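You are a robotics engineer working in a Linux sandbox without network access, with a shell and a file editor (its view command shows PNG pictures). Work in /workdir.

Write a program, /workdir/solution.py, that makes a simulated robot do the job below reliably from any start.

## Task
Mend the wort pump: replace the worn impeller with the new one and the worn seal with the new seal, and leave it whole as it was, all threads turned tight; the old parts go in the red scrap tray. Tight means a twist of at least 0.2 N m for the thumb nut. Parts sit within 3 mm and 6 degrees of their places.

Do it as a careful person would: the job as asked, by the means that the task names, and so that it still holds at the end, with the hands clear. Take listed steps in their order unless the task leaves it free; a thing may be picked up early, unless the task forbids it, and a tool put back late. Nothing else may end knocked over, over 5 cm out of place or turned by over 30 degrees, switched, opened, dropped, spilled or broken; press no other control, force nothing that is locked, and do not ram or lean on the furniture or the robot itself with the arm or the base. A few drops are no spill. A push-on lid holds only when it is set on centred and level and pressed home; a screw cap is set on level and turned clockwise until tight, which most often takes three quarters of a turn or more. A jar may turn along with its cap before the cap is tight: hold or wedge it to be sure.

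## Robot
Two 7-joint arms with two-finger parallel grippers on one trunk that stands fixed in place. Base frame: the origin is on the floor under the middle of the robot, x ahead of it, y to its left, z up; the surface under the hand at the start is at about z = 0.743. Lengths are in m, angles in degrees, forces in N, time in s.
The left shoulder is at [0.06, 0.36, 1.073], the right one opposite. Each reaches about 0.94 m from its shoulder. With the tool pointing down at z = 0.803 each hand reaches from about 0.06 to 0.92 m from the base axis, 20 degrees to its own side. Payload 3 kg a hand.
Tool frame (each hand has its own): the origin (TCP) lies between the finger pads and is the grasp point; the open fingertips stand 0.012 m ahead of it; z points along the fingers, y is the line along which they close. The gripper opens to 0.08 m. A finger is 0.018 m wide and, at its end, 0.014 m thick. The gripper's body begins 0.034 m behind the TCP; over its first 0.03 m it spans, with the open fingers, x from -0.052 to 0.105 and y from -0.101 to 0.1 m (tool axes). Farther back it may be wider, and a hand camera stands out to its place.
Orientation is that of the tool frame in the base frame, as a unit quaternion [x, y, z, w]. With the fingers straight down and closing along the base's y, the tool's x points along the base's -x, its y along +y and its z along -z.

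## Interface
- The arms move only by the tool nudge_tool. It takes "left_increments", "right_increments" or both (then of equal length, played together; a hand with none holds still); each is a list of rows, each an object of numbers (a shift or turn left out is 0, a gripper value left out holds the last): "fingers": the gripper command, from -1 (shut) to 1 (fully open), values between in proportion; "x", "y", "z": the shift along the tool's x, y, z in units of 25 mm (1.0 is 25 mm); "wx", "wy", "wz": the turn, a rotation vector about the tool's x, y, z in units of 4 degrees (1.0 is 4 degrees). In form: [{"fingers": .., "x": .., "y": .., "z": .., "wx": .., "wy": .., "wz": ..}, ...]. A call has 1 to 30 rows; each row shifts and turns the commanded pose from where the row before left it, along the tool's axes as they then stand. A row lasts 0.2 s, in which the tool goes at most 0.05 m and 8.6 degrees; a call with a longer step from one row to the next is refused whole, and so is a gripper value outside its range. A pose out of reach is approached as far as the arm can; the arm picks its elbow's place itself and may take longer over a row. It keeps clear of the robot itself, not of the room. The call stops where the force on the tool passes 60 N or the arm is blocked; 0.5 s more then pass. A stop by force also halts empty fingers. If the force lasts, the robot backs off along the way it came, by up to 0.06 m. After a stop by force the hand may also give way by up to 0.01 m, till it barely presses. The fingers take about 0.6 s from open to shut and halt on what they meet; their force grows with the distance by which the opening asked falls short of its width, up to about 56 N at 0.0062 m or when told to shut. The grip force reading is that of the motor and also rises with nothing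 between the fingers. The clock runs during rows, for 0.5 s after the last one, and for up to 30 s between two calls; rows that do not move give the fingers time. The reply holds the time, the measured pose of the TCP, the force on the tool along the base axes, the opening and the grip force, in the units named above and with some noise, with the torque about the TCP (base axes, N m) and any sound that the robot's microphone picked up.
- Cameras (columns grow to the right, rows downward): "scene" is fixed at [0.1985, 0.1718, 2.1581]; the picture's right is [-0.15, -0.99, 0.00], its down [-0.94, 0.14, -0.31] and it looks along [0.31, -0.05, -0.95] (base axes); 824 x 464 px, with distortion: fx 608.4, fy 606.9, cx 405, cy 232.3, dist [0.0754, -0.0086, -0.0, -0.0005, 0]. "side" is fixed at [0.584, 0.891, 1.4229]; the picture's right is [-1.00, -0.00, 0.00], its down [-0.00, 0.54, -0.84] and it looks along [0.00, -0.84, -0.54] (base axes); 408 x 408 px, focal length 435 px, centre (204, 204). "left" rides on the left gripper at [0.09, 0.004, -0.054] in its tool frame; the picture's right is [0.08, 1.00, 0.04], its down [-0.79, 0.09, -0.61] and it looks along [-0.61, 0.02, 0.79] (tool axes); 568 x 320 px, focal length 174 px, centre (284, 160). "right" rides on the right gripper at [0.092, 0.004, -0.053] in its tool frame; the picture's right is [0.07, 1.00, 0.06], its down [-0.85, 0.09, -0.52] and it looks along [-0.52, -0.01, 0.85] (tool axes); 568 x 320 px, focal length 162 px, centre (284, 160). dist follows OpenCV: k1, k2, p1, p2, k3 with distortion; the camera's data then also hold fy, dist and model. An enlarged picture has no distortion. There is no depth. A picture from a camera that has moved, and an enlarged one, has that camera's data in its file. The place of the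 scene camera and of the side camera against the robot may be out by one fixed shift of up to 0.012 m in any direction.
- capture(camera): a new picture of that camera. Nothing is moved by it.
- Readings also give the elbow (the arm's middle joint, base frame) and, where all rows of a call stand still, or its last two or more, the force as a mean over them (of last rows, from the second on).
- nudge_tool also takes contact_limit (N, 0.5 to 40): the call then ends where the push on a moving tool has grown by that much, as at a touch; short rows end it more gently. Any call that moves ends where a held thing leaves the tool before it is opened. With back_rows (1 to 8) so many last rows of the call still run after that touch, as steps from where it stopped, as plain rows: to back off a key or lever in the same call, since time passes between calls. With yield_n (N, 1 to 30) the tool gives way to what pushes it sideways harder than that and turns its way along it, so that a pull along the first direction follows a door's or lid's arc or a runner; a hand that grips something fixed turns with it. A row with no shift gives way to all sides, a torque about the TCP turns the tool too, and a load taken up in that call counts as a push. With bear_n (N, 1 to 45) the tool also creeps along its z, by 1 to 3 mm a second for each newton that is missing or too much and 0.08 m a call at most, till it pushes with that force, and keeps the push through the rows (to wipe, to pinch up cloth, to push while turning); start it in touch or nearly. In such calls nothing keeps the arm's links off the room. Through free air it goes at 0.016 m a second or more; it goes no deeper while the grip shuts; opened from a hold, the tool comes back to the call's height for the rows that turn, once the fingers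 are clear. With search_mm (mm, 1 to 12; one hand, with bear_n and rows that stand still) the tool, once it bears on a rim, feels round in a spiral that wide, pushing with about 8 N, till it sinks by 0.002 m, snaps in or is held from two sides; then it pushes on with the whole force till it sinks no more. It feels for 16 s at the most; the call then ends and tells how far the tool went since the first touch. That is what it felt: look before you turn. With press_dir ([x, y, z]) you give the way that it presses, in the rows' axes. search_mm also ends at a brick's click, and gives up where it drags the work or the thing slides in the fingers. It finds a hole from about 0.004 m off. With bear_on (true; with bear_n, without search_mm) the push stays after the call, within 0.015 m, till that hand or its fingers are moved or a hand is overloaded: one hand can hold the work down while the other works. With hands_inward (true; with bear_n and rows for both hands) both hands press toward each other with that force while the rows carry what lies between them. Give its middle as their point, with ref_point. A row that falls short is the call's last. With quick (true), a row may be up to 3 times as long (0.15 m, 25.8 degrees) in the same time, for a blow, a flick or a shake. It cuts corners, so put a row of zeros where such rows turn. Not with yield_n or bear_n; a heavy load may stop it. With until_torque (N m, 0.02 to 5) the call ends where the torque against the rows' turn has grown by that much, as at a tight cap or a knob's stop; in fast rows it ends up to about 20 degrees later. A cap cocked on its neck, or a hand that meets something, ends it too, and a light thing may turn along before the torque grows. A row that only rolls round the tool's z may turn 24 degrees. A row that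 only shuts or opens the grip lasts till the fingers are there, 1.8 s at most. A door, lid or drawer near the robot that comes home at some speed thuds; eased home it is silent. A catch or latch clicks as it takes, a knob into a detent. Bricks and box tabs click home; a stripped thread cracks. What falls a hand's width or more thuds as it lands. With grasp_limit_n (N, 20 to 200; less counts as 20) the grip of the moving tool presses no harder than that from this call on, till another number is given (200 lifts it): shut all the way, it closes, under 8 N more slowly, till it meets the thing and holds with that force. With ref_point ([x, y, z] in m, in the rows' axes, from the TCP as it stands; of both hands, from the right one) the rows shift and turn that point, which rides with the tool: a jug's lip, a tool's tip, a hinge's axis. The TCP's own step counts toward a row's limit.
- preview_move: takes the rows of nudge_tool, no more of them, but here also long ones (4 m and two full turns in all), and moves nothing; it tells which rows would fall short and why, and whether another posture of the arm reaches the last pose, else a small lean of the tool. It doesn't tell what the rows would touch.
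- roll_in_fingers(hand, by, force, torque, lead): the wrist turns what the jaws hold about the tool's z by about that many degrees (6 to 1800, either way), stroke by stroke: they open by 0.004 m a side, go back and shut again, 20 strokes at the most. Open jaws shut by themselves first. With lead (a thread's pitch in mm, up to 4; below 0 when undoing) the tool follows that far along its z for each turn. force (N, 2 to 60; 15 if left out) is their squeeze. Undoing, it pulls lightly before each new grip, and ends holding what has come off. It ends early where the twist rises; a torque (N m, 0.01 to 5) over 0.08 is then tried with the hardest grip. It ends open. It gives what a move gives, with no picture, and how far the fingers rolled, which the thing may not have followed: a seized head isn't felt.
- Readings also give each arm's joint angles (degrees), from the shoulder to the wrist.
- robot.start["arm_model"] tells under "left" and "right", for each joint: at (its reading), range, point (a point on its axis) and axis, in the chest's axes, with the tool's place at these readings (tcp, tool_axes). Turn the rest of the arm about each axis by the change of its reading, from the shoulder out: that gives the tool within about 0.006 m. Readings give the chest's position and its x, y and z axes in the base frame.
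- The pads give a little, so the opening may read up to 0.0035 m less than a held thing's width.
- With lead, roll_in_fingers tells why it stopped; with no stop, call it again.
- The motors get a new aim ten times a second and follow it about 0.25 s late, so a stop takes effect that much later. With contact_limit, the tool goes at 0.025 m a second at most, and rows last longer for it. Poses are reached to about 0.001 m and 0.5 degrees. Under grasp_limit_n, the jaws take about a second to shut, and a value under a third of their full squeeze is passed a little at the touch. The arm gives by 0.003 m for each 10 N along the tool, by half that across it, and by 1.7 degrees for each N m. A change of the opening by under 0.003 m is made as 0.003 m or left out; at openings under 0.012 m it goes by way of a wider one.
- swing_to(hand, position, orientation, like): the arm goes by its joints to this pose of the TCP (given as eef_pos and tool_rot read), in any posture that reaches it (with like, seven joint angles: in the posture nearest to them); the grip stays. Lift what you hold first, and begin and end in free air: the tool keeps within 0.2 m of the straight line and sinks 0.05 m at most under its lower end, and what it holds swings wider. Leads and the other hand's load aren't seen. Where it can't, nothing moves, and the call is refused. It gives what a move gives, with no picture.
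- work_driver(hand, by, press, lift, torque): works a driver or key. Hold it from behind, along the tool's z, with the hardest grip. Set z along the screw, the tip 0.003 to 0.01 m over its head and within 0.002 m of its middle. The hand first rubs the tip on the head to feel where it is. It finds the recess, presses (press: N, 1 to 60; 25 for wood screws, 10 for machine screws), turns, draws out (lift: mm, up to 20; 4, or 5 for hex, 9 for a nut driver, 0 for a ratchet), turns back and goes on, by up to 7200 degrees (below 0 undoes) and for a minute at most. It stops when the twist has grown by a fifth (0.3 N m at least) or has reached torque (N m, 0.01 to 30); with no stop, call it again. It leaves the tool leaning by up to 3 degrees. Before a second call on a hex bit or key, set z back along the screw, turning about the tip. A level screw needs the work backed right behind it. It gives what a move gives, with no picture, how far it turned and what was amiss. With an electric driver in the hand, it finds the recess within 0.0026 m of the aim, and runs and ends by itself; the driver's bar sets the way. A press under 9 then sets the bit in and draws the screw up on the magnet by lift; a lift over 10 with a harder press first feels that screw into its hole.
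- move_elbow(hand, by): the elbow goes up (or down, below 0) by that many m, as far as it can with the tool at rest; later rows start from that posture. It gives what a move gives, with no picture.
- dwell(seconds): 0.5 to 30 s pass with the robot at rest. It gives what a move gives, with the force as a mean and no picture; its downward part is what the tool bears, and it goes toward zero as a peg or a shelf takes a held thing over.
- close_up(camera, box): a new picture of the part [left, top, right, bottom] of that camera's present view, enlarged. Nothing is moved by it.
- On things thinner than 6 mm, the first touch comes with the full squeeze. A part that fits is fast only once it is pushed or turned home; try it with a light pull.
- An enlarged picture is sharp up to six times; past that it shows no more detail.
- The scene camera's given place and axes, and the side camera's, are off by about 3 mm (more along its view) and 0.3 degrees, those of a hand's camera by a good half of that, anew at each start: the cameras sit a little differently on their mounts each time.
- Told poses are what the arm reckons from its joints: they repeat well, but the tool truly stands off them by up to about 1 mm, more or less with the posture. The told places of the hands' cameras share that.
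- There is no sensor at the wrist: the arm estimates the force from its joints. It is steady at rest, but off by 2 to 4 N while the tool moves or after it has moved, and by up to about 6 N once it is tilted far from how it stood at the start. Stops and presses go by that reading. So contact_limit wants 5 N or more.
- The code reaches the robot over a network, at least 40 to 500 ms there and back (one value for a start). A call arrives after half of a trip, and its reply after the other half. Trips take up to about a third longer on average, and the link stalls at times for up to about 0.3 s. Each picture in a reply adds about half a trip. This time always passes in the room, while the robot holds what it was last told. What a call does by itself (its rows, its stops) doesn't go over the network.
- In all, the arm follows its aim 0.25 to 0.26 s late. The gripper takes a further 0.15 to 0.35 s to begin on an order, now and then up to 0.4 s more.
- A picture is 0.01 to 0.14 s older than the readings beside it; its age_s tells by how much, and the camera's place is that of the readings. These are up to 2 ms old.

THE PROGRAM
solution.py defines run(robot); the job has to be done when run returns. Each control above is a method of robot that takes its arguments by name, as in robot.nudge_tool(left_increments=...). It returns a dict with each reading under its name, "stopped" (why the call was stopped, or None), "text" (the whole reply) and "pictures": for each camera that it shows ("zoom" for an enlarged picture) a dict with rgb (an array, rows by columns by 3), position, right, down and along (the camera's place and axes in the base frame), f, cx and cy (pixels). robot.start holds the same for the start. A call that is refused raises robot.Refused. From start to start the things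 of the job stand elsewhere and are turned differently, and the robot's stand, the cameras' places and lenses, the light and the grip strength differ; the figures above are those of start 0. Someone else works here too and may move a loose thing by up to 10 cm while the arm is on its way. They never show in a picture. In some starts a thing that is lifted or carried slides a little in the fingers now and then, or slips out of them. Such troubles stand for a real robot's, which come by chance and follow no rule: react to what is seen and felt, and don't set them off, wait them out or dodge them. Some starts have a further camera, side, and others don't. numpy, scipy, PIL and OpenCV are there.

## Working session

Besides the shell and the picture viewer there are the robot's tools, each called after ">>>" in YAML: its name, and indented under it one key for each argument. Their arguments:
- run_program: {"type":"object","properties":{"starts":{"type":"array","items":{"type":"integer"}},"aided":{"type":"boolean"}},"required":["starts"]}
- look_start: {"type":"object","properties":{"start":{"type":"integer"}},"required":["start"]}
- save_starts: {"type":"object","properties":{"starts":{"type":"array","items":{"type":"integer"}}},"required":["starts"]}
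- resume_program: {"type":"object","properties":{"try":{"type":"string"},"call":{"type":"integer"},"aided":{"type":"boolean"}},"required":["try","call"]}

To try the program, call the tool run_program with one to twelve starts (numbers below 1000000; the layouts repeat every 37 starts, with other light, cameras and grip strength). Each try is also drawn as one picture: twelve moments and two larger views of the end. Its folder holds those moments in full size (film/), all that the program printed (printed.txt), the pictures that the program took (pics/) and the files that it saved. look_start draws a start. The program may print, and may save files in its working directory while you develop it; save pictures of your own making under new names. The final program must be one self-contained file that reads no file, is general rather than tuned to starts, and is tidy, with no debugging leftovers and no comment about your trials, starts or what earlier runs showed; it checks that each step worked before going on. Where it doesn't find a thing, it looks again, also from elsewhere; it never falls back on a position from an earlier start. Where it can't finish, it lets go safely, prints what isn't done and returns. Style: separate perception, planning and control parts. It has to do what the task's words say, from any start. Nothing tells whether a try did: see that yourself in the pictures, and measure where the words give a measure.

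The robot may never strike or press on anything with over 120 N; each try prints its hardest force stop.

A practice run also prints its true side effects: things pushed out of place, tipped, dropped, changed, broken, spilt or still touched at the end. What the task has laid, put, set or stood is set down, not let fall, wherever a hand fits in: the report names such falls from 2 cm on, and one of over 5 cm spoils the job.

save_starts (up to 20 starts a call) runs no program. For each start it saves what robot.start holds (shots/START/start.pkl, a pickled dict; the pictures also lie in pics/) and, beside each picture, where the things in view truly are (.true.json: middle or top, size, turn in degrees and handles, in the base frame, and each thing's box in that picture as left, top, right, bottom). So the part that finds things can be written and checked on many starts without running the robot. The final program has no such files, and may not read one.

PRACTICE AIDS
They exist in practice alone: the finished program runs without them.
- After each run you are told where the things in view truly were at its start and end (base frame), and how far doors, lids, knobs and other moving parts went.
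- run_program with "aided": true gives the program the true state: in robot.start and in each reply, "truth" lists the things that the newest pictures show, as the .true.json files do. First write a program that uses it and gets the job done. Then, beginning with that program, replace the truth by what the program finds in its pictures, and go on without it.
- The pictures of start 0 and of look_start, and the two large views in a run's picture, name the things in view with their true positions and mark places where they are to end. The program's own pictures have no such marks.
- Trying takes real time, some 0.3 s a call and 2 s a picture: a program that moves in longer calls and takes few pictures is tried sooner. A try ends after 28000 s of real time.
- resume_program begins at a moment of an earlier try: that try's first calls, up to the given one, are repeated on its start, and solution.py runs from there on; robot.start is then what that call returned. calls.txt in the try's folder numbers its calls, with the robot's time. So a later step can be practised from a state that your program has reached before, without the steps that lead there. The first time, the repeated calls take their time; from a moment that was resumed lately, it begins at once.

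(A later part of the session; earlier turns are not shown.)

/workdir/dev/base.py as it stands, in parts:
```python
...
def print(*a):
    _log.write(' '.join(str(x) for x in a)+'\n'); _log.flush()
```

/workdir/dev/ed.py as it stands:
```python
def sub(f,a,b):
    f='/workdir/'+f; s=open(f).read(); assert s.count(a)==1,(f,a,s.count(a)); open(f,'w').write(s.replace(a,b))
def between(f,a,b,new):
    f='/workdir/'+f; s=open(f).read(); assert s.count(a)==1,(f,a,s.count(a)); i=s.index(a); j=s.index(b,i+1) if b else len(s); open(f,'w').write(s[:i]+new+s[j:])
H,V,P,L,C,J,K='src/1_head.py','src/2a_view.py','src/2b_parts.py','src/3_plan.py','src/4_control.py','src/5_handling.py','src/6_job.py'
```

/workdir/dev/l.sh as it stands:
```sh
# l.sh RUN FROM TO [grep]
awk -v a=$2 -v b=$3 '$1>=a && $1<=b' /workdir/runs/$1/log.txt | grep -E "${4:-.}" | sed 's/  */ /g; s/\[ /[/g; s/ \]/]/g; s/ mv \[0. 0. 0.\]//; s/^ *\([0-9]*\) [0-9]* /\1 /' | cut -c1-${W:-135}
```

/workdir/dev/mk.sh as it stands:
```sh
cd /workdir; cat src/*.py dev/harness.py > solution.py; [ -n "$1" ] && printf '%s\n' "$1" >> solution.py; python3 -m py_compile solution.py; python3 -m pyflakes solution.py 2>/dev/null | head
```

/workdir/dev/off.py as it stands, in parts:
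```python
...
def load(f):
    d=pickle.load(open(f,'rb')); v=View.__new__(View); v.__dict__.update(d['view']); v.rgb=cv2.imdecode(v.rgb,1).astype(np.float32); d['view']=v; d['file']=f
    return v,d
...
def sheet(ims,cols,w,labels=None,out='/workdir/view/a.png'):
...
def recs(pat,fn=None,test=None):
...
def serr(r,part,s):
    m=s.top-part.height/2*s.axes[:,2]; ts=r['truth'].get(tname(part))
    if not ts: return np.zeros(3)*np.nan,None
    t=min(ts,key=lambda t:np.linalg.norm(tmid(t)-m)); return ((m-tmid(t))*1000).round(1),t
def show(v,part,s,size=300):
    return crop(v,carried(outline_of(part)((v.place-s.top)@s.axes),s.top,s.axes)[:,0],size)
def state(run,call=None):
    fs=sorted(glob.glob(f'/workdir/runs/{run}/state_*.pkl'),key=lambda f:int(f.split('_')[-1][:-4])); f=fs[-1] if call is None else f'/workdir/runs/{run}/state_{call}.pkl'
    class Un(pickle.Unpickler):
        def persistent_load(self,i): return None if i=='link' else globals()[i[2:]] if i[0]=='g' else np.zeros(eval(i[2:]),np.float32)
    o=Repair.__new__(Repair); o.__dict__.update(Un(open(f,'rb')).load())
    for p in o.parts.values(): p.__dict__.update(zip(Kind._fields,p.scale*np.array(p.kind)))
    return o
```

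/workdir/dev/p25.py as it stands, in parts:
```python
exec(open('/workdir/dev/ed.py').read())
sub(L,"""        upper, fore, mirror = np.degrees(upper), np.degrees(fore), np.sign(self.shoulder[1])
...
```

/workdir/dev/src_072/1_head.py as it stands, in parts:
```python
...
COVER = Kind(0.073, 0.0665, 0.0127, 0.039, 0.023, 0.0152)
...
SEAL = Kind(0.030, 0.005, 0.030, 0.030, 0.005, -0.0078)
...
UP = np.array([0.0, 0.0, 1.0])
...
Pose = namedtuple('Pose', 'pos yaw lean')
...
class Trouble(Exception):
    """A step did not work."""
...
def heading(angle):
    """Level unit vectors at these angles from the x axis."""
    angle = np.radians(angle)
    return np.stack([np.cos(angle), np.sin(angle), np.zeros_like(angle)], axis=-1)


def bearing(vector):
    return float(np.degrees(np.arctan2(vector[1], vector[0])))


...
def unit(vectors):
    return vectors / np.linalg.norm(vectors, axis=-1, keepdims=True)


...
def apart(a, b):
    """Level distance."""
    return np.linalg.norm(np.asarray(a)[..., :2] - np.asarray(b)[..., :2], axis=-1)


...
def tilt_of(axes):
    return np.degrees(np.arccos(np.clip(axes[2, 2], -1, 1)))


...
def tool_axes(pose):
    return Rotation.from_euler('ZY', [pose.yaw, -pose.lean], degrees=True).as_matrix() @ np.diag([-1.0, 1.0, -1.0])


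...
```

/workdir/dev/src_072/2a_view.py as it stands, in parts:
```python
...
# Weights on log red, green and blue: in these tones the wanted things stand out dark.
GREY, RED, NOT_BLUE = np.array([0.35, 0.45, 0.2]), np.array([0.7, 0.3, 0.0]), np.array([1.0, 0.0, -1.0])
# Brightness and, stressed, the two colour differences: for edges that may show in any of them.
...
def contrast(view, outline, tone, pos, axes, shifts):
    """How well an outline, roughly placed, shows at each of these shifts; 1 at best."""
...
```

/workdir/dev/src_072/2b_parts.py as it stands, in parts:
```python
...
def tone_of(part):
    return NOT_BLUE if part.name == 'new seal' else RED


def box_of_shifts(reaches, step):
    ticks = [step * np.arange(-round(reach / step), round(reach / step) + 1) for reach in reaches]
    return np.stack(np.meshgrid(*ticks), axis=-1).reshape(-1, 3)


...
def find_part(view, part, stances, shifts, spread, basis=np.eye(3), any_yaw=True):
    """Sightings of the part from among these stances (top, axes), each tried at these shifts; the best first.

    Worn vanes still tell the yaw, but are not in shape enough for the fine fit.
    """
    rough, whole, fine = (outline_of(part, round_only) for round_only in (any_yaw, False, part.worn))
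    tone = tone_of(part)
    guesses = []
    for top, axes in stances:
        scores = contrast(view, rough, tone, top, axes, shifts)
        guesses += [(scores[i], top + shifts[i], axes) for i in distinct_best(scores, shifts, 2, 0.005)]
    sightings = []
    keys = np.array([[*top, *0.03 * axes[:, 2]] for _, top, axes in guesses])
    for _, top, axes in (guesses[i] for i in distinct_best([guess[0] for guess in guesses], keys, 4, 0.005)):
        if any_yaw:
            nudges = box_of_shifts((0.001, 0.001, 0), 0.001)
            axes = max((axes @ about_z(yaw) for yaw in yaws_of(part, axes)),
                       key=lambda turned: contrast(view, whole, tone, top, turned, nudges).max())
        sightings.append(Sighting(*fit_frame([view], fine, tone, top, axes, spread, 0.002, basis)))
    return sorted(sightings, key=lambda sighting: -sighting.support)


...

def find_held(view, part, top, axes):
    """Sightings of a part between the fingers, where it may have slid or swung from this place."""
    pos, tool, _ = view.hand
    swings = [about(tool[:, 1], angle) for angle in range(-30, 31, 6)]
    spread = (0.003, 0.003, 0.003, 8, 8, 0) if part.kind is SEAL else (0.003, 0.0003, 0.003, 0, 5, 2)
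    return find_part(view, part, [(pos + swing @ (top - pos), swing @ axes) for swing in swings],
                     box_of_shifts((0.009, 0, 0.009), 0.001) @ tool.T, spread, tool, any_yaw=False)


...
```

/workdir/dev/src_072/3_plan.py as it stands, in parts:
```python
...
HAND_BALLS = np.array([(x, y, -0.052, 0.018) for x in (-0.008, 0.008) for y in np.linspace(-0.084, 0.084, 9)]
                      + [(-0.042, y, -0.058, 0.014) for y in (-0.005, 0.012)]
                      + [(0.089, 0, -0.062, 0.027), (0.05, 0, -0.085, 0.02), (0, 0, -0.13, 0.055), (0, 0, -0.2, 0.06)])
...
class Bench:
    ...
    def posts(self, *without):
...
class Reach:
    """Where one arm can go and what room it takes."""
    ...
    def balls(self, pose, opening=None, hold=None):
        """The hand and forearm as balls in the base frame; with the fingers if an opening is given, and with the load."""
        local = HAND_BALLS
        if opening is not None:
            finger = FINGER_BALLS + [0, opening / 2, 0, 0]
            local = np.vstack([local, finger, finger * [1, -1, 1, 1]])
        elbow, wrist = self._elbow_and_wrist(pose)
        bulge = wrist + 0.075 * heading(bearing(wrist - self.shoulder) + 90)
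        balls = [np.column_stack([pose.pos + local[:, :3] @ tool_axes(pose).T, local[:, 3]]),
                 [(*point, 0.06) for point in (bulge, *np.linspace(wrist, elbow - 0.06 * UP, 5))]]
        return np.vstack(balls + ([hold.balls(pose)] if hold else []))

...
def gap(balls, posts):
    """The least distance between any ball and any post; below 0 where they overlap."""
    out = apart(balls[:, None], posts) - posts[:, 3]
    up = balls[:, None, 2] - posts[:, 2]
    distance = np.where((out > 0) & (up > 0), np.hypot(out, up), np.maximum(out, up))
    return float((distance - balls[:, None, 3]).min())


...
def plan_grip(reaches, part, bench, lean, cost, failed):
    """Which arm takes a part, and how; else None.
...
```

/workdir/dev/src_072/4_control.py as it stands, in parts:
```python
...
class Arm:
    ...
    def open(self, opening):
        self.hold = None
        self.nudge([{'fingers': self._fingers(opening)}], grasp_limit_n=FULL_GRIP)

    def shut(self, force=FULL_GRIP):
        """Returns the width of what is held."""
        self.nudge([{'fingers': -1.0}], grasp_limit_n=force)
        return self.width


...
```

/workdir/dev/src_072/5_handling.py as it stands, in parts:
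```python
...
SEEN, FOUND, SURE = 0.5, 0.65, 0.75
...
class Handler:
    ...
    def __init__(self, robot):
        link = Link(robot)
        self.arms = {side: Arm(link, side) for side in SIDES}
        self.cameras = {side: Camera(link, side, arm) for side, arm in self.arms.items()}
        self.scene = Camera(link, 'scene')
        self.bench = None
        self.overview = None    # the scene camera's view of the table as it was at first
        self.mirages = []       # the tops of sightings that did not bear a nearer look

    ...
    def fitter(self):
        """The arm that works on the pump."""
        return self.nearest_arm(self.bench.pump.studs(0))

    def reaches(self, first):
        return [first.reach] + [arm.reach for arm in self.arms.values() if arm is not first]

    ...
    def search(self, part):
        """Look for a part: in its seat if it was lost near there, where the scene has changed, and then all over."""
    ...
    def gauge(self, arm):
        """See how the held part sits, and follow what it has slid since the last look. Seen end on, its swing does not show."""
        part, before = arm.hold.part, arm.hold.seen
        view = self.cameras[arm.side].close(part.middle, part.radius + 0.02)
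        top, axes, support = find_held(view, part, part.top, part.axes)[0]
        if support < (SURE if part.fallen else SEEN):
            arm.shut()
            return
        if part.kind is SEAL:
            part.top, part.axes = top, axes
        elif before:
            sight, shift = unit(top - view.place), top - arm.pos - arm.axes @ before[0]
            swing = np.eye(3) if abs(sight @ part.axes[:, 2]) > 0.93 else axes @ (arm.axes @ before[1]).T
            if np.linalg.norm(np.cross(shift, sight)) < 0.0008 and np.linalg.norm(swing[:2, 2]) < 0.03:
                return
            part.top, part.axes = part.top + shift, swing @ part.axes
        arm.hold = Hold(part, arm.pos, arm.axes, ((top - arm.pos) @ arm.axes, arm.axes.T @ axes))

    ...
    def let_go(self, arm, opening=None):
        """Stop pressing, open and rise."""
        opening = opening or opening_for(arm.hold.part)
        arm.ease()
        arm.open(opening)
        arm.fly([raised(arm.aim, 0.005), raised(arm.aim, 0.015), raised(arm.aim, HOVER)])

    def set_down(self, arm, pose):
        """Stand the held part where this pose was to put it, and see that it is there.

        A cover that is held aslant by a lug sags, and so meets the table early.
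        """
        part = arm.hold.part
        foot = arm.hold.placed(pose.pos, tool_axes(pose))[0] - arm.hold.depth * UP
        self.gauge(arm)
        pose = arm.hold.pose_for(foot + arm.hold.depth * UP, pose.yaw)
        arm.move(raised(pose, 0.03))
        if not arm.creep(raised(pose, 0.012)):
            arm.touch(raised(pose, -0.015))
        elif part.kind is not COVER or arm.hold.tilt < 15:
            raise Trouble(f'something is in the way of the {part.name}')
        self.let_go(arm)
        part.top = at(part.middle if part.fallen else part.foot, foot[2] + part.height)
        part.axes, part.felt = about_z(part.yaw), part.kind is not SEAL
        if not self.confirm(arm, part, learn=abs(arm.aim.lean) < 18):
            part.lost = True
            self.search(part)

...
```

View /workdir/view/a.png

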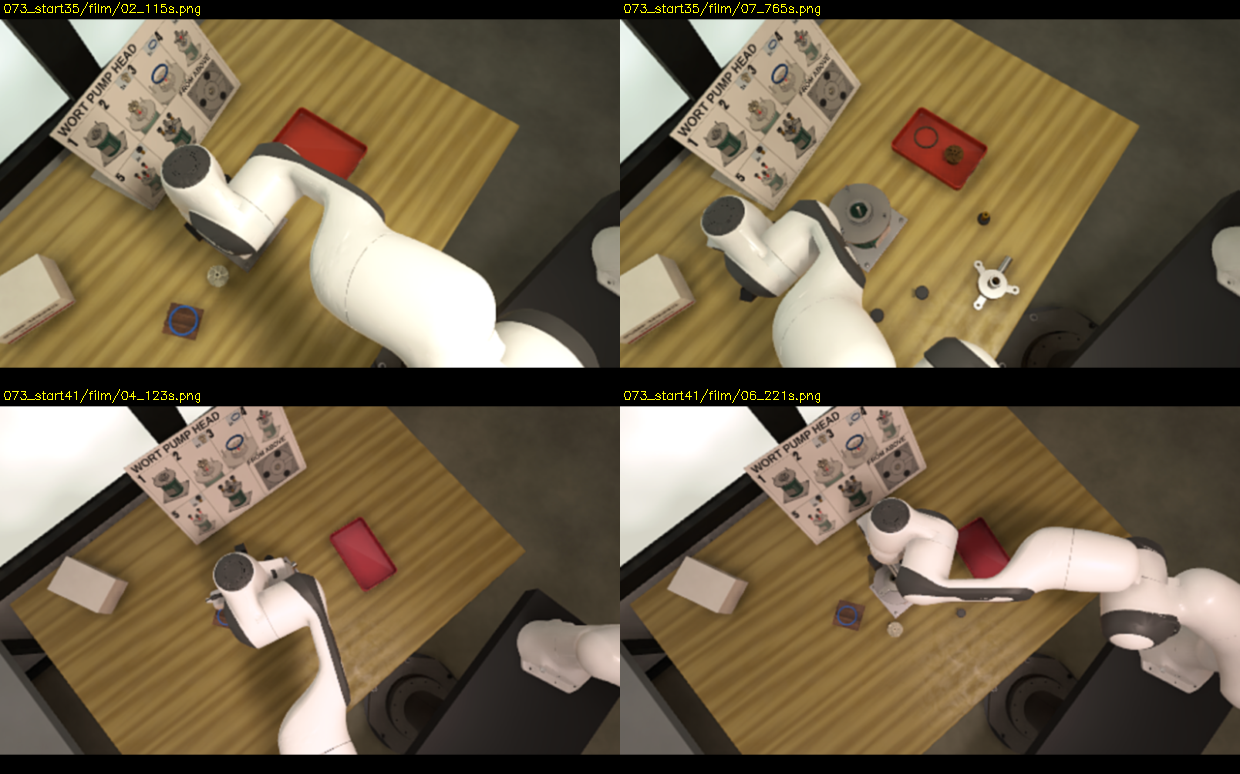

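```bash
cd /workdir && cat > dev/p26.py <<'E'
exec(open('/workdir/dev/ed.py').read())
sub(L,'''        """The hand and forearm as balls in the base frame; with the fingers if an opening is given, and with the load."""
        local = HAND_BALLS
''','''        """The hand and forearm as balls in the base frame; with the fingers if an opening is given, and with the load.

        Near the wrist, the forearm bulges toward the other arm.
        """
        local, tool = HAND_BALLS, tool_axes(pose)
''')
sub(L,'''        bulge = wrist + 0.075 * heading(bearing(wrist - self.shoulder) + 90)
        balls = [np.column_stack([pose.pos + local[:, :3] @ tool_axes(pose).T, local[:, 3]]),
                 [(*point, 0.06) for point in (bulge, *np.linspace(wrist, elbow - 0.06 * UP, 5))]]
''','''        forearm = np.linspace(wrist, elbow - 0.06 * UP, 7)
        bulge = forearm[:3] + 0.08 * np.sign(self.shoulder[1]) * unit(np.cross(tool[:, 2], pose.pos - wrist))
        balls = [np.column_stack([pose.pos + local[:, :3] @ tool.T, local[:, 3]]), [(*point, 0.06) for point in (*bulge, *forearm)]]
''')
sub(P,'''def find_held(view, part, top, axes):
    """Sightings of a part between the fingers, where it may have slid or swung from this place."""
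''','''def find_held(view, part, top, axes):
    """Sightings of a part between the fingers, where it may have slid or swung a little from this place."""
''')
sub(J,'''        top, axes, support = find_held(view, part, part.top, part.axes)[0]
        if support < (SURE if part.fallen else SEEN):
            arm.shut()
            return
''','''        for sunk, least in ((0, SURE if part.fallen else SEEN), (0.016, FOUND + 0.1 * part.fallen)):
            top, axes, support = find_held(view, part, part.top - sunk * UP, part.axes)[0]
            if support > least:
                break
        else:
            arm.shut()
            return
''')
sub(J,'''        elif part.kind is not COVER or arm.hold.tilt < 15:
            raise Trouble(f'something is in the way of the {part.name}')
        self.let_go(arm)
''','''        elif not (part is self.balked or part.kind is COVER and arm.hold.tilt > 15):
            self.balked, self.bench.spots = part, self.bench.spots[apart(self.bench.spots, foot) > part.radius + 0.02]
            raise Trouble(f'something is in the way of the {part.name}')
        self.balked = None
        self.let_go(arm)
''')
sub(J,'''        A cover that is held aslant by a lug sags, and so meets the table early.
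''','''        A part that meets the table early in a second place hangs lower than was thought; so does a cover held by a lug.
''')
sub(J,'''        self.mirages = []  ''','''        self.balked = None      # the held part, if it met something where it was to be set down
        self.mirages = []  ''')
E
python3 dev/p26.py; python3 - <<'E'
exec(open('/workdir/dev/off.py').read())
o=state('073_start35',400); b=o.bench; r=o.hands.arms['left'].reach
for pose in (Pose(np.array([0.7591,0.4567,0.7709]),89,12),Pose(np.array([0.7742,0.4096,0.7698]),34,12),Pose(np.array([0.7617,0.4457,0.7905]),-55,-42),Pose(np.array([0.7523,0.4336,0.7623]),-147,12)):
    B=r.balls(pose,0.062); print(gap(B[-10:],b.posts(o.parts['new impeller'])), B[-10], B[-7])
for r in recs('073_start41',['find_held'],lambda r:r['call']>320):
    v,p,top,axes=r['args']
    for sunk in (0,0.016):
        s=find_held(v,p,top-sunk*UP,axes)[0]; print(r['id'],sunk,round(s.support,2),serr(r,p,s)[0])
E
```

```text
-0.0027366386982381405 [0.6741 0.3316 0.9556 0.06  ] [0.6704 0.4098 0.9722 0.06  ]
-0.008281715749426197 [0.6535 0.3061 0.9478 0.06  ] [0.6519 0.3855 0.957  0.06  ]
-0.02642662943667648 [0.751  0.2553 0.9342 0.06  ] [0.7606 0.3215 0.9781 0.06  ]
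0.04752579096520303 [0.7142 0.3671 0.9884 0.06  ] [0.7027 0.446  0.9813 0.06  ]
073s41/321 0 0.98 [-0.4  0.3 -0.1]
073s41/321 0.016 0.98 [-0.4  0.3 -0.1]
073s41/326 0 0.35 [-3.3  6.9 10.9]
073s41/326 0.016 0.96 [ 0.1  0.2 -0.2]
073s41/332 0 0.37 [-3.3  5.  13.3]
073s41/332 0.016 0.95 [-0.2  0.3 -0.2]
073s41/338 0 0.36 [-3.6  7.4 11.6]
073s41/338 0.016 0.96 [ 0.1  0.4 -0.3]
073s41/344 0 0.36 [-3.8  6.8 11.4]
073s41/344 0.016 0.96 [-0.5 -0.3  0.1]
073s41/350 0 0.37 [-2.6  3.7 12.8]
073s41/350 0.016 0.96 [-0.1 -0.5  0.5]
```

```bash
cd /workdir && cat > dev/t_grip.py <<'E'
exec(open('/workdir/dev/off.py').read())
g={}; exec(''.join(open(f).read() for f in sorted(glob.glob('/workdir/dev/src_072/*.py'))),g)
newb=Reach.balls; oldb=g['Reach'].balls
done=set()
for run in sorted(glob.glob('/workdir/runs/0[4-9]*'),reverse=True):
    n=os.path.basename(run); s=int(n.split('start')[1])%37
    fs=sorted(glob.glob(run+'/state_*.pkl'),key=lambda f:int(f.split('_')[-1][:-4]))
    if s in done or len(fs)<8: continue
    try: o=state(n,int(fs[7].split('_')[-1][:-4]))
    except Exception as e: continue
    done.add(s); h=o.hands; out=[]
    for nm in ('new impeller','new seal','cover','nut 1','nut 2','nut 3'):
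        res=[]
        for b in (oldb,newb):
            Reach.balls=b; gr=plan_grip(h.reaches(h.fitter),o.parts[nm],o.bench,0,o.cover_grip_cost if nm=='cover' else None,[])
            res.append(gr and f'{gr.reach.side[0]} l{gr.pose.lean} g{1000*gap(newb(gr.reach,gr.pose)[-10:],o.bench.posts(o.parts[nm])):.0f}')
        if res[0]!=res[1] or not res[1] or int(res[1].split('g')[1])<15: out.append((nm,res))
    print(n,h.fitter.side[0],out)
E
python3 dev/t_grip.py
```

```text
073_start64 l []
073_start61 l []
073_start54 l [('new seal', ['l l0 g13', 'l l0 g13'])]
073_start36 l []
073_start35 l []
073_start33 l []
073_start31 l []
060_start26 l []
060_start25 l []
060_start2 l []
057_start7 l []
057_start4 r [('new impeller', ['r l0 g12', 'r l0 g12'])]
057_start3 l []
057_start1 l []
051_start23 l []Traceback (most recent call last):
  File "/workdir/dev/t_grip.py", line 15, in <module>
    Reach.balls=b; gr=plan_grip(h.reaches(h.fitter),o.parts[nm],o.bench,0,o.cover_grip_cost if nm=='cover' else None,[])
                      ~~~~~~~~~^^^^^^^^^^^^^^^^^^^^^^^^^^^^^^^^^^^^^^^^^^^^^^^^^^^^^^^^^^^^^^^^^^^^^^^^^^^^^^^^^^^^^^^^^
  File "<string>", line 1011, in plan_grip
  File "<string>", line 917, in best_pose
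  File "<string>", line 870, in allows
AttributeError: 'Reach' object has no attribute 'table_z'
```

```bash
cd /workdir && sh dev/l.sh 073_start33 336 350; sh dev/l.sh 073_start64 374 388; python3 - <<'E'
exec(open('/workdir/dev/off.py').read())
ims=[];lab=[]
for run,c in (('073_start33',341),('073_start35',362),('073_start54',432),('073_start64',379)):
    for r in recs(run,['find_ring'],lambda r:r['call']==c):
        v,p=r['args'][:2]; s=r['out'][0]; print(r['id'],[(round(s.support,2),serr(r,p,s)[0],round(tilt_of(s.axes))) for s in r['out'][:2]])
        ims.append(show(v,p,s,310)); lab.append(r['id'])
sheet(ims,4,310,lab)
E
```

```text
341 accept False worn seal [0.727 -0.167 0.743] tilt 0/0 ERR [0.4 0.8 0.1] confirm 0.00
346 accept True worn seal [0.728 -0.165 0.747] tilt 0/0 ERR [1. 3. 4.1] mv [0.5 2.2 4.] search 0.85
346 ===== fit the new impeller
349 accept True new impeller [0.588 0.115 0.759] tilt 0/0 ERR [-0.6 0.4 0.6] dy 0.8 mv [-2.1 -0.7 0.] confirm 0.84
379 accept False worn seal [0.767 -0.304 0.744] tilt 0/0 ERR [1.8 0.1 0.6] confirm 0.00
073s33/341 [(np.float64(0.47), array([-3.1, -0.7,  1.4]), 13), (np.float64(0.44), array([ 0.2,  4. , -6.2]), 13)]
073s35/362 [(np.float64(0.43), array([-5. , -2. ,  3.3]), 9), (np.float64(0.43), array([-5.7, -2.3,  2.3]), 13)]
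073s54/432 [(np.float64(0.45), array([ 3.4,  2.4, -7.1]), 10), (np.float64(0.44), array([-0.1,  0.5, -3.7]), 13)]
073s64/379 [(np.float64(0.49), array([ 5.2,  2.7, -8.3]), 12), (np.float64(0.45), array([ 0.8,  0.6, -3.7]), 12)]
```

View /workdir/view/a.png

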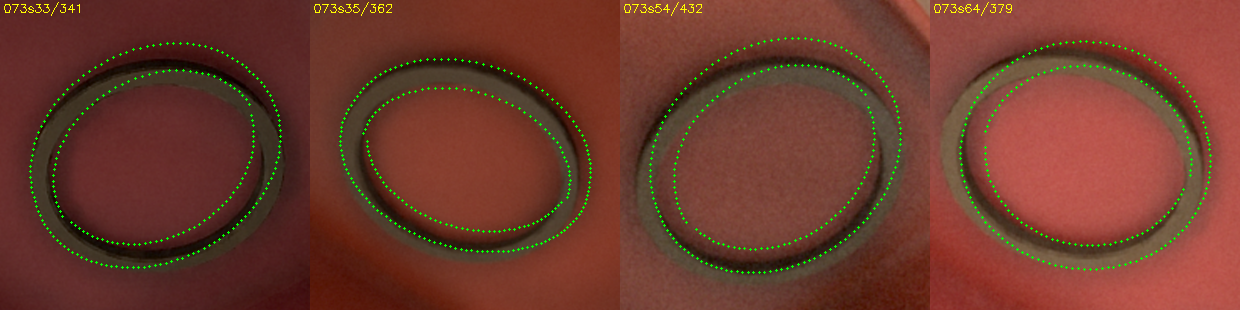

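```bash
cd /workdir && cat > dev/t_tone.py <<'E'
exec(open('/workdir/dev/off.py').read())
from collections import defaultdict
res=defaultdict(list); T=[(0.7,0.3,0),(1,0,0),(1.3,-0.3,0),(1.6,-0.6,0)]
for pat in ('073*','060*','057*'):
  for r in recs(pat,['find_ring','find_held'],lambda r:r['name']=='worn seal'):
    v,p=r['args'][:2]; row=[]
    e,t=serr(r,p,r['out'][0]); tray=r['truth']['scrap tray'][0]['top']
    key=(r['fn'],'pump' if p.fitted else 'tray' if apart(tray,p.top)<0.1 else 'table')
    if len(res[key])>24: continue
    for tone in T:
        tone_of=lambda part:np.array(tone)
        s=globals()[r['fn']](*r['args'])[0]; row.append((s.support,np.linalg.norm(serr(r,p,s)[0])))
    res[key].append(row)
for k,v in res.items():
    v=np.array(v); print(k,len(v),'sup',v[...,0].mean(0).round(2),v[...,0].min(0).round(2),'err',np.median(v[...,1],0).round(1),v[...,1].max(0).round(1))
E
time python3 dev/t_tone.py
```

```text
('find_ring', 'pump') 25 sup [0.66 0.64 0.61 0.58] [0.38 0.41 0.46 0.46] err [1.7 1.9 4.4 7.1] [21.5 22.8 22.7 24.7]
('find_held', 'pump') 20 sup [0.59 0.6  0.58 0.57] [0.31 0.31 0.31 0.29] err [2.2 2.3 2.4 4.8] [12.9 12.9 14.  13.9]
('find_held', 'tray') 20 sup [0.81 0.86 0.89 0.9 ] [0.63 0.72 0.74 0.74] err [1.  1.  1.1 1. ] [2.2 2.4 2.2 2.2]
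('find_ring', 'tray') 19 sup [0.56 0.9  0.98 0.99] [0.43 0.59 0.94 0.97] err [6.1 1.3 1.1 1.1] [11.9  5.1  2.   2. ]
('find_held', 'table') 24 sup [0.84 0.84 0.87 0.88] [0.33 0.49 0.7  0.71] err [0.8 0.8 0.8 0.8] [8.6 2.3 2.3 2.4]
('find_ring', 'table') 25 sup [0.8  0.8  0.8  0.81] [0.43 0.4  0.43 0.43] err [1.1 1.1 1.1 1.1] [31.1 29.4 29.3 29.3]
real	3m25.614s
user	3m10.765s
sys	0m13.758s
```

```bash
cd /workdir && cat > dev/p27.py <<'E'
exec(open('/workdir/dev/ed.py').read())
sub(V,"GREY, RED, NOT_BLUE = np.array([0.35, 0.45, 0.2]), np.array([0.7, 0.3, 0.0]), np.array([1.0, 0.0, -1.0])",
"GREY, RED, REDDER, NOT_BLUE = np.array([(0.35, 0.45, 0.2), (0.7, 0.3, 0), (1.3, -0.3, 0), (1, 0, -1)])")
sub(P,"""    return NOT_BLUE if part.name == 'new seal' else RED
""","""    \"\"\"The new seal is blue. The worn one is grey, and shows by its colour against the wood and the tray.\"\"\"
    if part.kind is SEAL and not (part.worn and part.fitted):
        return REDDER if part.worn else NOT_BLUE
    return RED
""")
E
python3 dev/p27.py; grep -h "worn seal" runs/0{57,60,73}*/log.txt | grep "look_on_pump" | sed 's/  */ /g; s/\[ /[/g; s/ \]/]/g; s/.*accept//; s/worn seal \[[^]]*\]//; s/mv \[[^]]*\]//' | awk '{print $NF, $0}' | sort | head -30;  grep -c "lift_seal\|shove_seal" runs/0{57,60,73}*/log.txt | sed 's/runs.//; s/.log.txt//' | tr '\n' ' '
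```

```text
0.00  False  tilt 21/20 ERR [-16.8 -0.2 -21.4]  look_on_pump 0.00
0.50  True  tilt 21/21 ERR [-4.1 -2.2 3.3]  look_on_pump 0.50
0.53  True  tilt 19/21 ERR [5.5 4.7 -8.6]  look_on_pump 0.53
0.55  True  tilt 16/20 ERR [-4.5 3.9 4.2]  look_on_pump 0.55
0.55  True  tilt 16/21 ERR [5.6 3.5 -6.]  look_on_pump 0.55
0.56  True  tilt 24/21 ERR [4.2 3.6 -7.9]  look_on_pump 0.56
0.57  True  tilt 15/20 ERR [-3.8 0.1 2.9]  look_on_pump 0.57
0.57  True  tilt 21/20 ERR [-16.8 -2.2 -21.4]  look_on_pump 0.57
0.57  True  tilt 23/20 ERR [-9.7 -18.6 -20.4]  look_on_pump 0.57
0.58  True  tilt 21/21 ERR [-15.6 -2.4 -19.2]  look_on_pump 0.58
0.59  True  tilt 15/20 ERR [-7.2 6.7 5.8]  look_on_pump 0.59
0.59  True  tilt 22/20 ERR [3.9 1. -3.4]  look_on_pump 0.59
0.60  True  tilt 15/20 ERR [-3.7 1.1 2.9]  look_on_pump 0.60
0.61  True  tilt 19/20 ERR [-3. 0. 1.1]  look_on_pump 0.61
0.61  True  tilt 21/20 ERR [-15.5 -0.1 -21.1]  look_on_pump 0.61
0.61  True  tilt 25/20 ERR [6.3 -2.6 -4.3]  look_on_pump 0.61
0.62  True  tilt 19/21 ERR [-1.6 -0.1 1.]  look_on_pump 0.62
0.63  True  tilt 12/13 ERR [4. -5.7 -8.2]  look_on_pump 0.63
0.63  True  tilt 14/16 ERR [-1. 6.8 6.2]  look_on_pump 0.63
0.64  True  tilt 16/20 ERR [-3.4 0.6 2.1]  look_on_pump 0.64
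0.64  True  tilt 19/20 ERR [-4. 1.5 4.3]  look_on_pump 0.64
0.64  True  tilt 21/21 ERR [5.4 0. -7.4]  look_on_pump 0.64
0.71  True  tilt 22/21 ERR [0.9 0.5 0.3]  look_on_pump 0.71
0.73  True  tilt 21/21 ERR [1. 0.1 -0.6]  look_on_pump 0.73
0.74  True  tilt 21/21 ERR [1. -1.1 0.2]  look_on_pump 0.74
0.75  True  tilt 22/20 ERR [-0.1 -0.7 0.1]  look_on_pump 0.75
0.75  True  tilt 8/9 ERR [-0. -0.1 -0.2]  look_on_pump 0.75
0.76  True  tilt 19/19 ERR [0.2 0.4 -0.6]  look_on_pump 0.76
0.77  True  tilt 20/20 ERR [1.2 -0.9 0.6]  look_on_pump 0.77
0.77  True  tilt 21/21 ERR [-0.2 -0.2 1.7]  look_on_pump 0.77
057_start1:2 057_start2:0 057_start25:0 057_start27:1 057_start3:2 057_start31:2 057_start4:2 057_start7:4 060_start2:2 060_start25:7 060_start26:2 060_start27:4 060_start31:2 060_start33:1 060_start35:0 060_start36:0 073_start31:2 073_start33:1 073_start35:2 073_start36:3 073_start41:0 073_start54:2 073_start61:2 073_start64:2 
```

```bash
cd /workdir && cat > dev/t_ws.py <<'E'
exec(open('/workdir/dev/off.py').read())
ims=[];lab=[];seen={}
for pat in ('073*','060*','057*'):
  for r in recs(pat,['find_ring'],lambda r:r['name']=='worn seal' and r['args'][1][1]['fitted']):
    v,p=r['args'][:2]; s=r['out'][0]; e,t=serr(r,p,s)
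    if s.support<0.65 and seen.get(r['run'],0)<1 and len(ims)<12:
        seen[r['run']]=seen.get(r['run'],0)+1; ims.append(show(v,p,s,310)); lab.append(r['id']+' %.2f %s'%(s.support,e))
sheet(ims,4,310,lab)
E
python3 dev/t_ws.py
```

```text
(no output)
```

View /workdir/view/a.png

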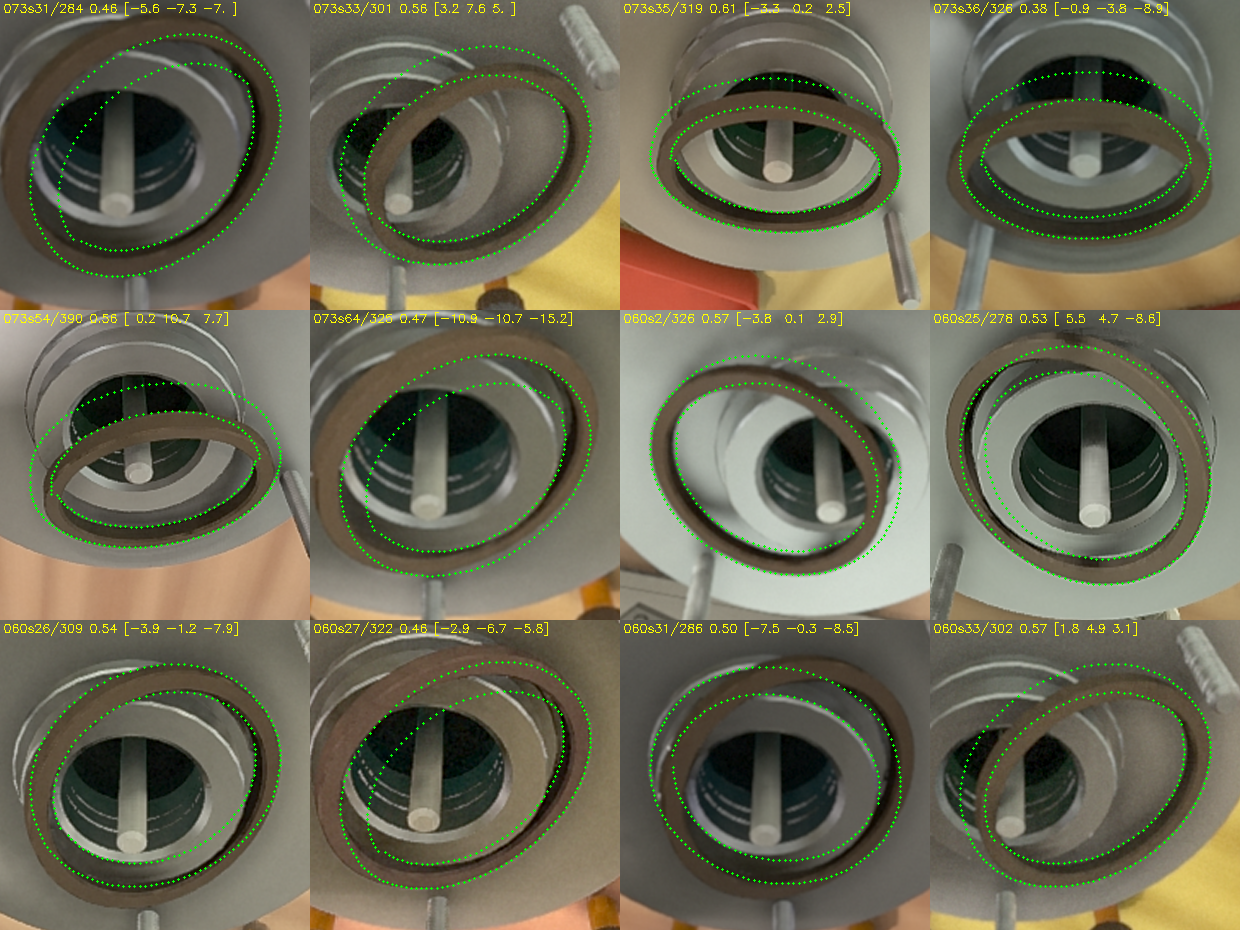

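```bash
cd /workdir && grep -n "def tone_of" -A6 src/2b_parts.py; cat > dev/t_tone.py <<'E'
exec(open('/workdir/dev/off.py').read())
from collections import defaultdict
res=defaultdict(list); T=[(0.7,0.3,0),(-0.5,0,1.2),(-1,0,1.5),(-1.6,0,1.8),(-2,0.8,1.4),(-2.4,1,1.4)]
for pat in ('073*','060*','057*'):
  n=0
  for r in recs(pat,['find_ring','find_held'],lambda r:r['name']=='worn seal' and r['args'][1][1]['fitted']):
    v,p=r['args'][:2]; row=[]; n+=1
    key=(r['fn'],)
    if r['fn']=='find_ring' and n%2 or 'worn seal' not in r['fresh']: continue
    for tone in T:
        tone_of=lambda part:np.array(tone)
        s=globals()[r['fn']](*r['args'])[0]; row.append((s.support,np.linalg.norm(serr(r,p,s)[0])))
    res[key].append(row)
for k,v in res.items():
    v=np.array(v); print(k,len(v),'\n sup',v[...,0].mean(0).round(2),v[...,0].min(0).round(2),'\n err',np.median(v[...,1],0).round(1),np.percentile(v[...,1],90,0).round(1),v[...,1].max(0).round(1))
E
time python3 dev/t_tone.py
```

```text
89:def tone_of(part):
90-    """The new seal is blue. The worn one is grey, and shows by its colour against the wood and the tray."""
91-    if part.kind is SEAL and not (part.worn and part.fitted):
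92-        return REDDER if part.worn else NOT_BLUE
93-    return RED
94-
95-
('find_ring',) 58 
 sup [0.59 0.71 0.78 0.8  0.81 0.8 ] [0.35 0.41 0.47 0.63 0.63 0.6 ] 
 err [6.8 1.3 1.1 1.2 1.2 1.2] [14.1  6.2  1.8  1.8  1.8  2. ] [26.2 26.2 10.1  2.5  2.5  2.7]
('find_held',) 20 
 sup [0.59 0.67 0.71 0.71 0.72 0.65] [0.31 0.32 0.29 0.31 0.32 0.36] 
 err [2.2 1.4 1.3 1.3 1.2 1.8] [6.5 5.1 2.9 6.5 5.6 6.7] [12.9  7.1  8.   7.9  9.3 10. ]
real	3m25.773s
user	3m12.329s
sys	0m12.128s
```

```bash
cd /workdir && cat > dev/p28.py <<'E'
exec(open('/workdir/dev/ed.py').read())
sub(V,"GREY, RED, REDDER, NOT_BLUE = np.array([(0.35, 0.45, 0.2), (0.7, 0.3, 0), (1.3, -0.3, 0), (1, 0, -1)])",
"GREY, RED, REDDER, NOT_BLUE, NOT_BROWN = np.array([(0.35, 0.45, 0.2), (0.7, 0.3, 0), (1.3, -0.3, 0), (1, 0, -1), (-1.6, 0, 1.8)])")
between(P,"def tone_of(part):","def box_of_shifts",'''def tone_of(part, place):
    """The new seal is blue. The worn one is brown: warmer than the pump's steel, and duller than the wood and the tray."""
    if part.kind is SEAL and part.worn:
        return NOT_BROWN if np.linalg.norm(place - part.seat.top) < 0.08 else REDDER
    return NOT_BLUE if part.kind is SEAL else RED


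''')
sub(P,"tone = tone_of(part)","tone = tone_of(part, stances[0][0])")
E
python3 dev/p28.py; sed -n '/^def find_part/,/^def find_drawn/p' src/2b_parts.py | head -20; for p in "new impeller" "worn impeller" "cover" "nut" "new seal"; do echo "== $p"; grep -h "accept True *$p" runs/0{57,60,73}*/log.txt | grep "confirm\|look_on" | grep -v stale | python3 -c "
import sys,re,numpy as np
o=[]
for l in sys.stdin:
    e=np.array(re.search(r'ERR \[([^]]*)\]',l).group(1).split(),float); t=re.search(r'tilt (\d+)/(\d+)',l).groups()
    if int(t[1])<30: o.append((float(l.split()[-1]),np.linalg.norm(e)))
o=np.array(o); print(len(o),'sup',np.percentile(o[:,0],[0,5,25,50]).round(2),'err',np.percentile(o[:,1],[50,90,98,100]).round(1))
"; done
```

```text
def find_part(view, part, stances, shifts, spread, basis=np.eye(3), any_yaw=True):
    """Sightings of the part from among these stances (top, axes), each tried at these shifts; the best first.

    Worn vanes still tell the yaw, but are not in shape enough for the fine fit.
    """
    rough, whole, fine = (outline_of(part, round_only) for round_only in (any_yaw, False, part.worn))
    tone = tone_of(part, stances[0][0])
    guesses = []
    for top, axes in stances:
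        scores = contrast(view, rough, tone, top, axes, shifts)
        guesses += [(scores[i], top + shifts[i], axes) for i in distinct_best(scores, shifts, 2, 0.005)]
    sightings = []
    keys = np.array([[*top, *0.03 * axes[:, 2]] for _, top, axes in guesses])
    for _, top, axes in (guesses[i] for i in distinct_best([guess[0] for guess in guesses], keys, 4, 0.005)):
        if any_yaw:
            nudges = box_of_shifts((0.001, 0.001, 0), 0.001)
            axes = max((axes @ about_z(yaw) for yaw in yaws_of(part, axes)),
                       key=lambda turned: contrast(view, whole, tone, top, turned, nudges).max())
        sightings.append(Sighting(*fit_frame([view], fine, tone, top, axes, spread, 0.002, basis)))
    return sorted(sightings, key=lambda sighting: -sighting.support)
== new impeller
41 sup [0.63 0.65 0.78 0.84] err [0.9 1.8 2.5 2.8]
== worn impeller
63 sup [0.59 0.75 0.8  0.84] err [1.  1.9 5.6 6.4]
== cover
82 sup [0.62 0.7  0.78 0.88] err [1.  2.  2.9 3.4]
== nut
123 sup [0.81 0.93 0.98 1.  ] err [  0.9   1.8   3.1 159.8]
== new seal
65 sup [0.52 0.54 0.65 0.76] err [1.2 2.4 3.  3.1]
```

```bash
cd /workdir && python3 - <<'E'
exec(open('/workdir/dev/ed.py').read())
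sub(P,"    tone = tone_of(part, stances[0][0])\n","")
sub(P,"scores = contrast(view, rough, tone, top, axes, shifts)","scores = contrast(view, rough, tone_of(part, top), top, axes, shifts)")
sub(P,"""        if any_yaw:
            nudges""","""        tone = tone_of(part, top)
        if any_yaw:
            nudges""")
E
grep "accept True *nut" runs/0{57,60,73}*/log.txt | grep "ERR \[[^]]*[0-9][0-9][0-9]\." | cut -c1-190; sh dev/mk.sh
```

```text
runs/060_start35/log.txt: 185  302 accept True  nut 2 [0.545 0.109 0.754] tilt 0/16 ERR [  53.7 -150.5   -3.9] mv [-0.9 -0.9  0. ]  confirm 1.00
```

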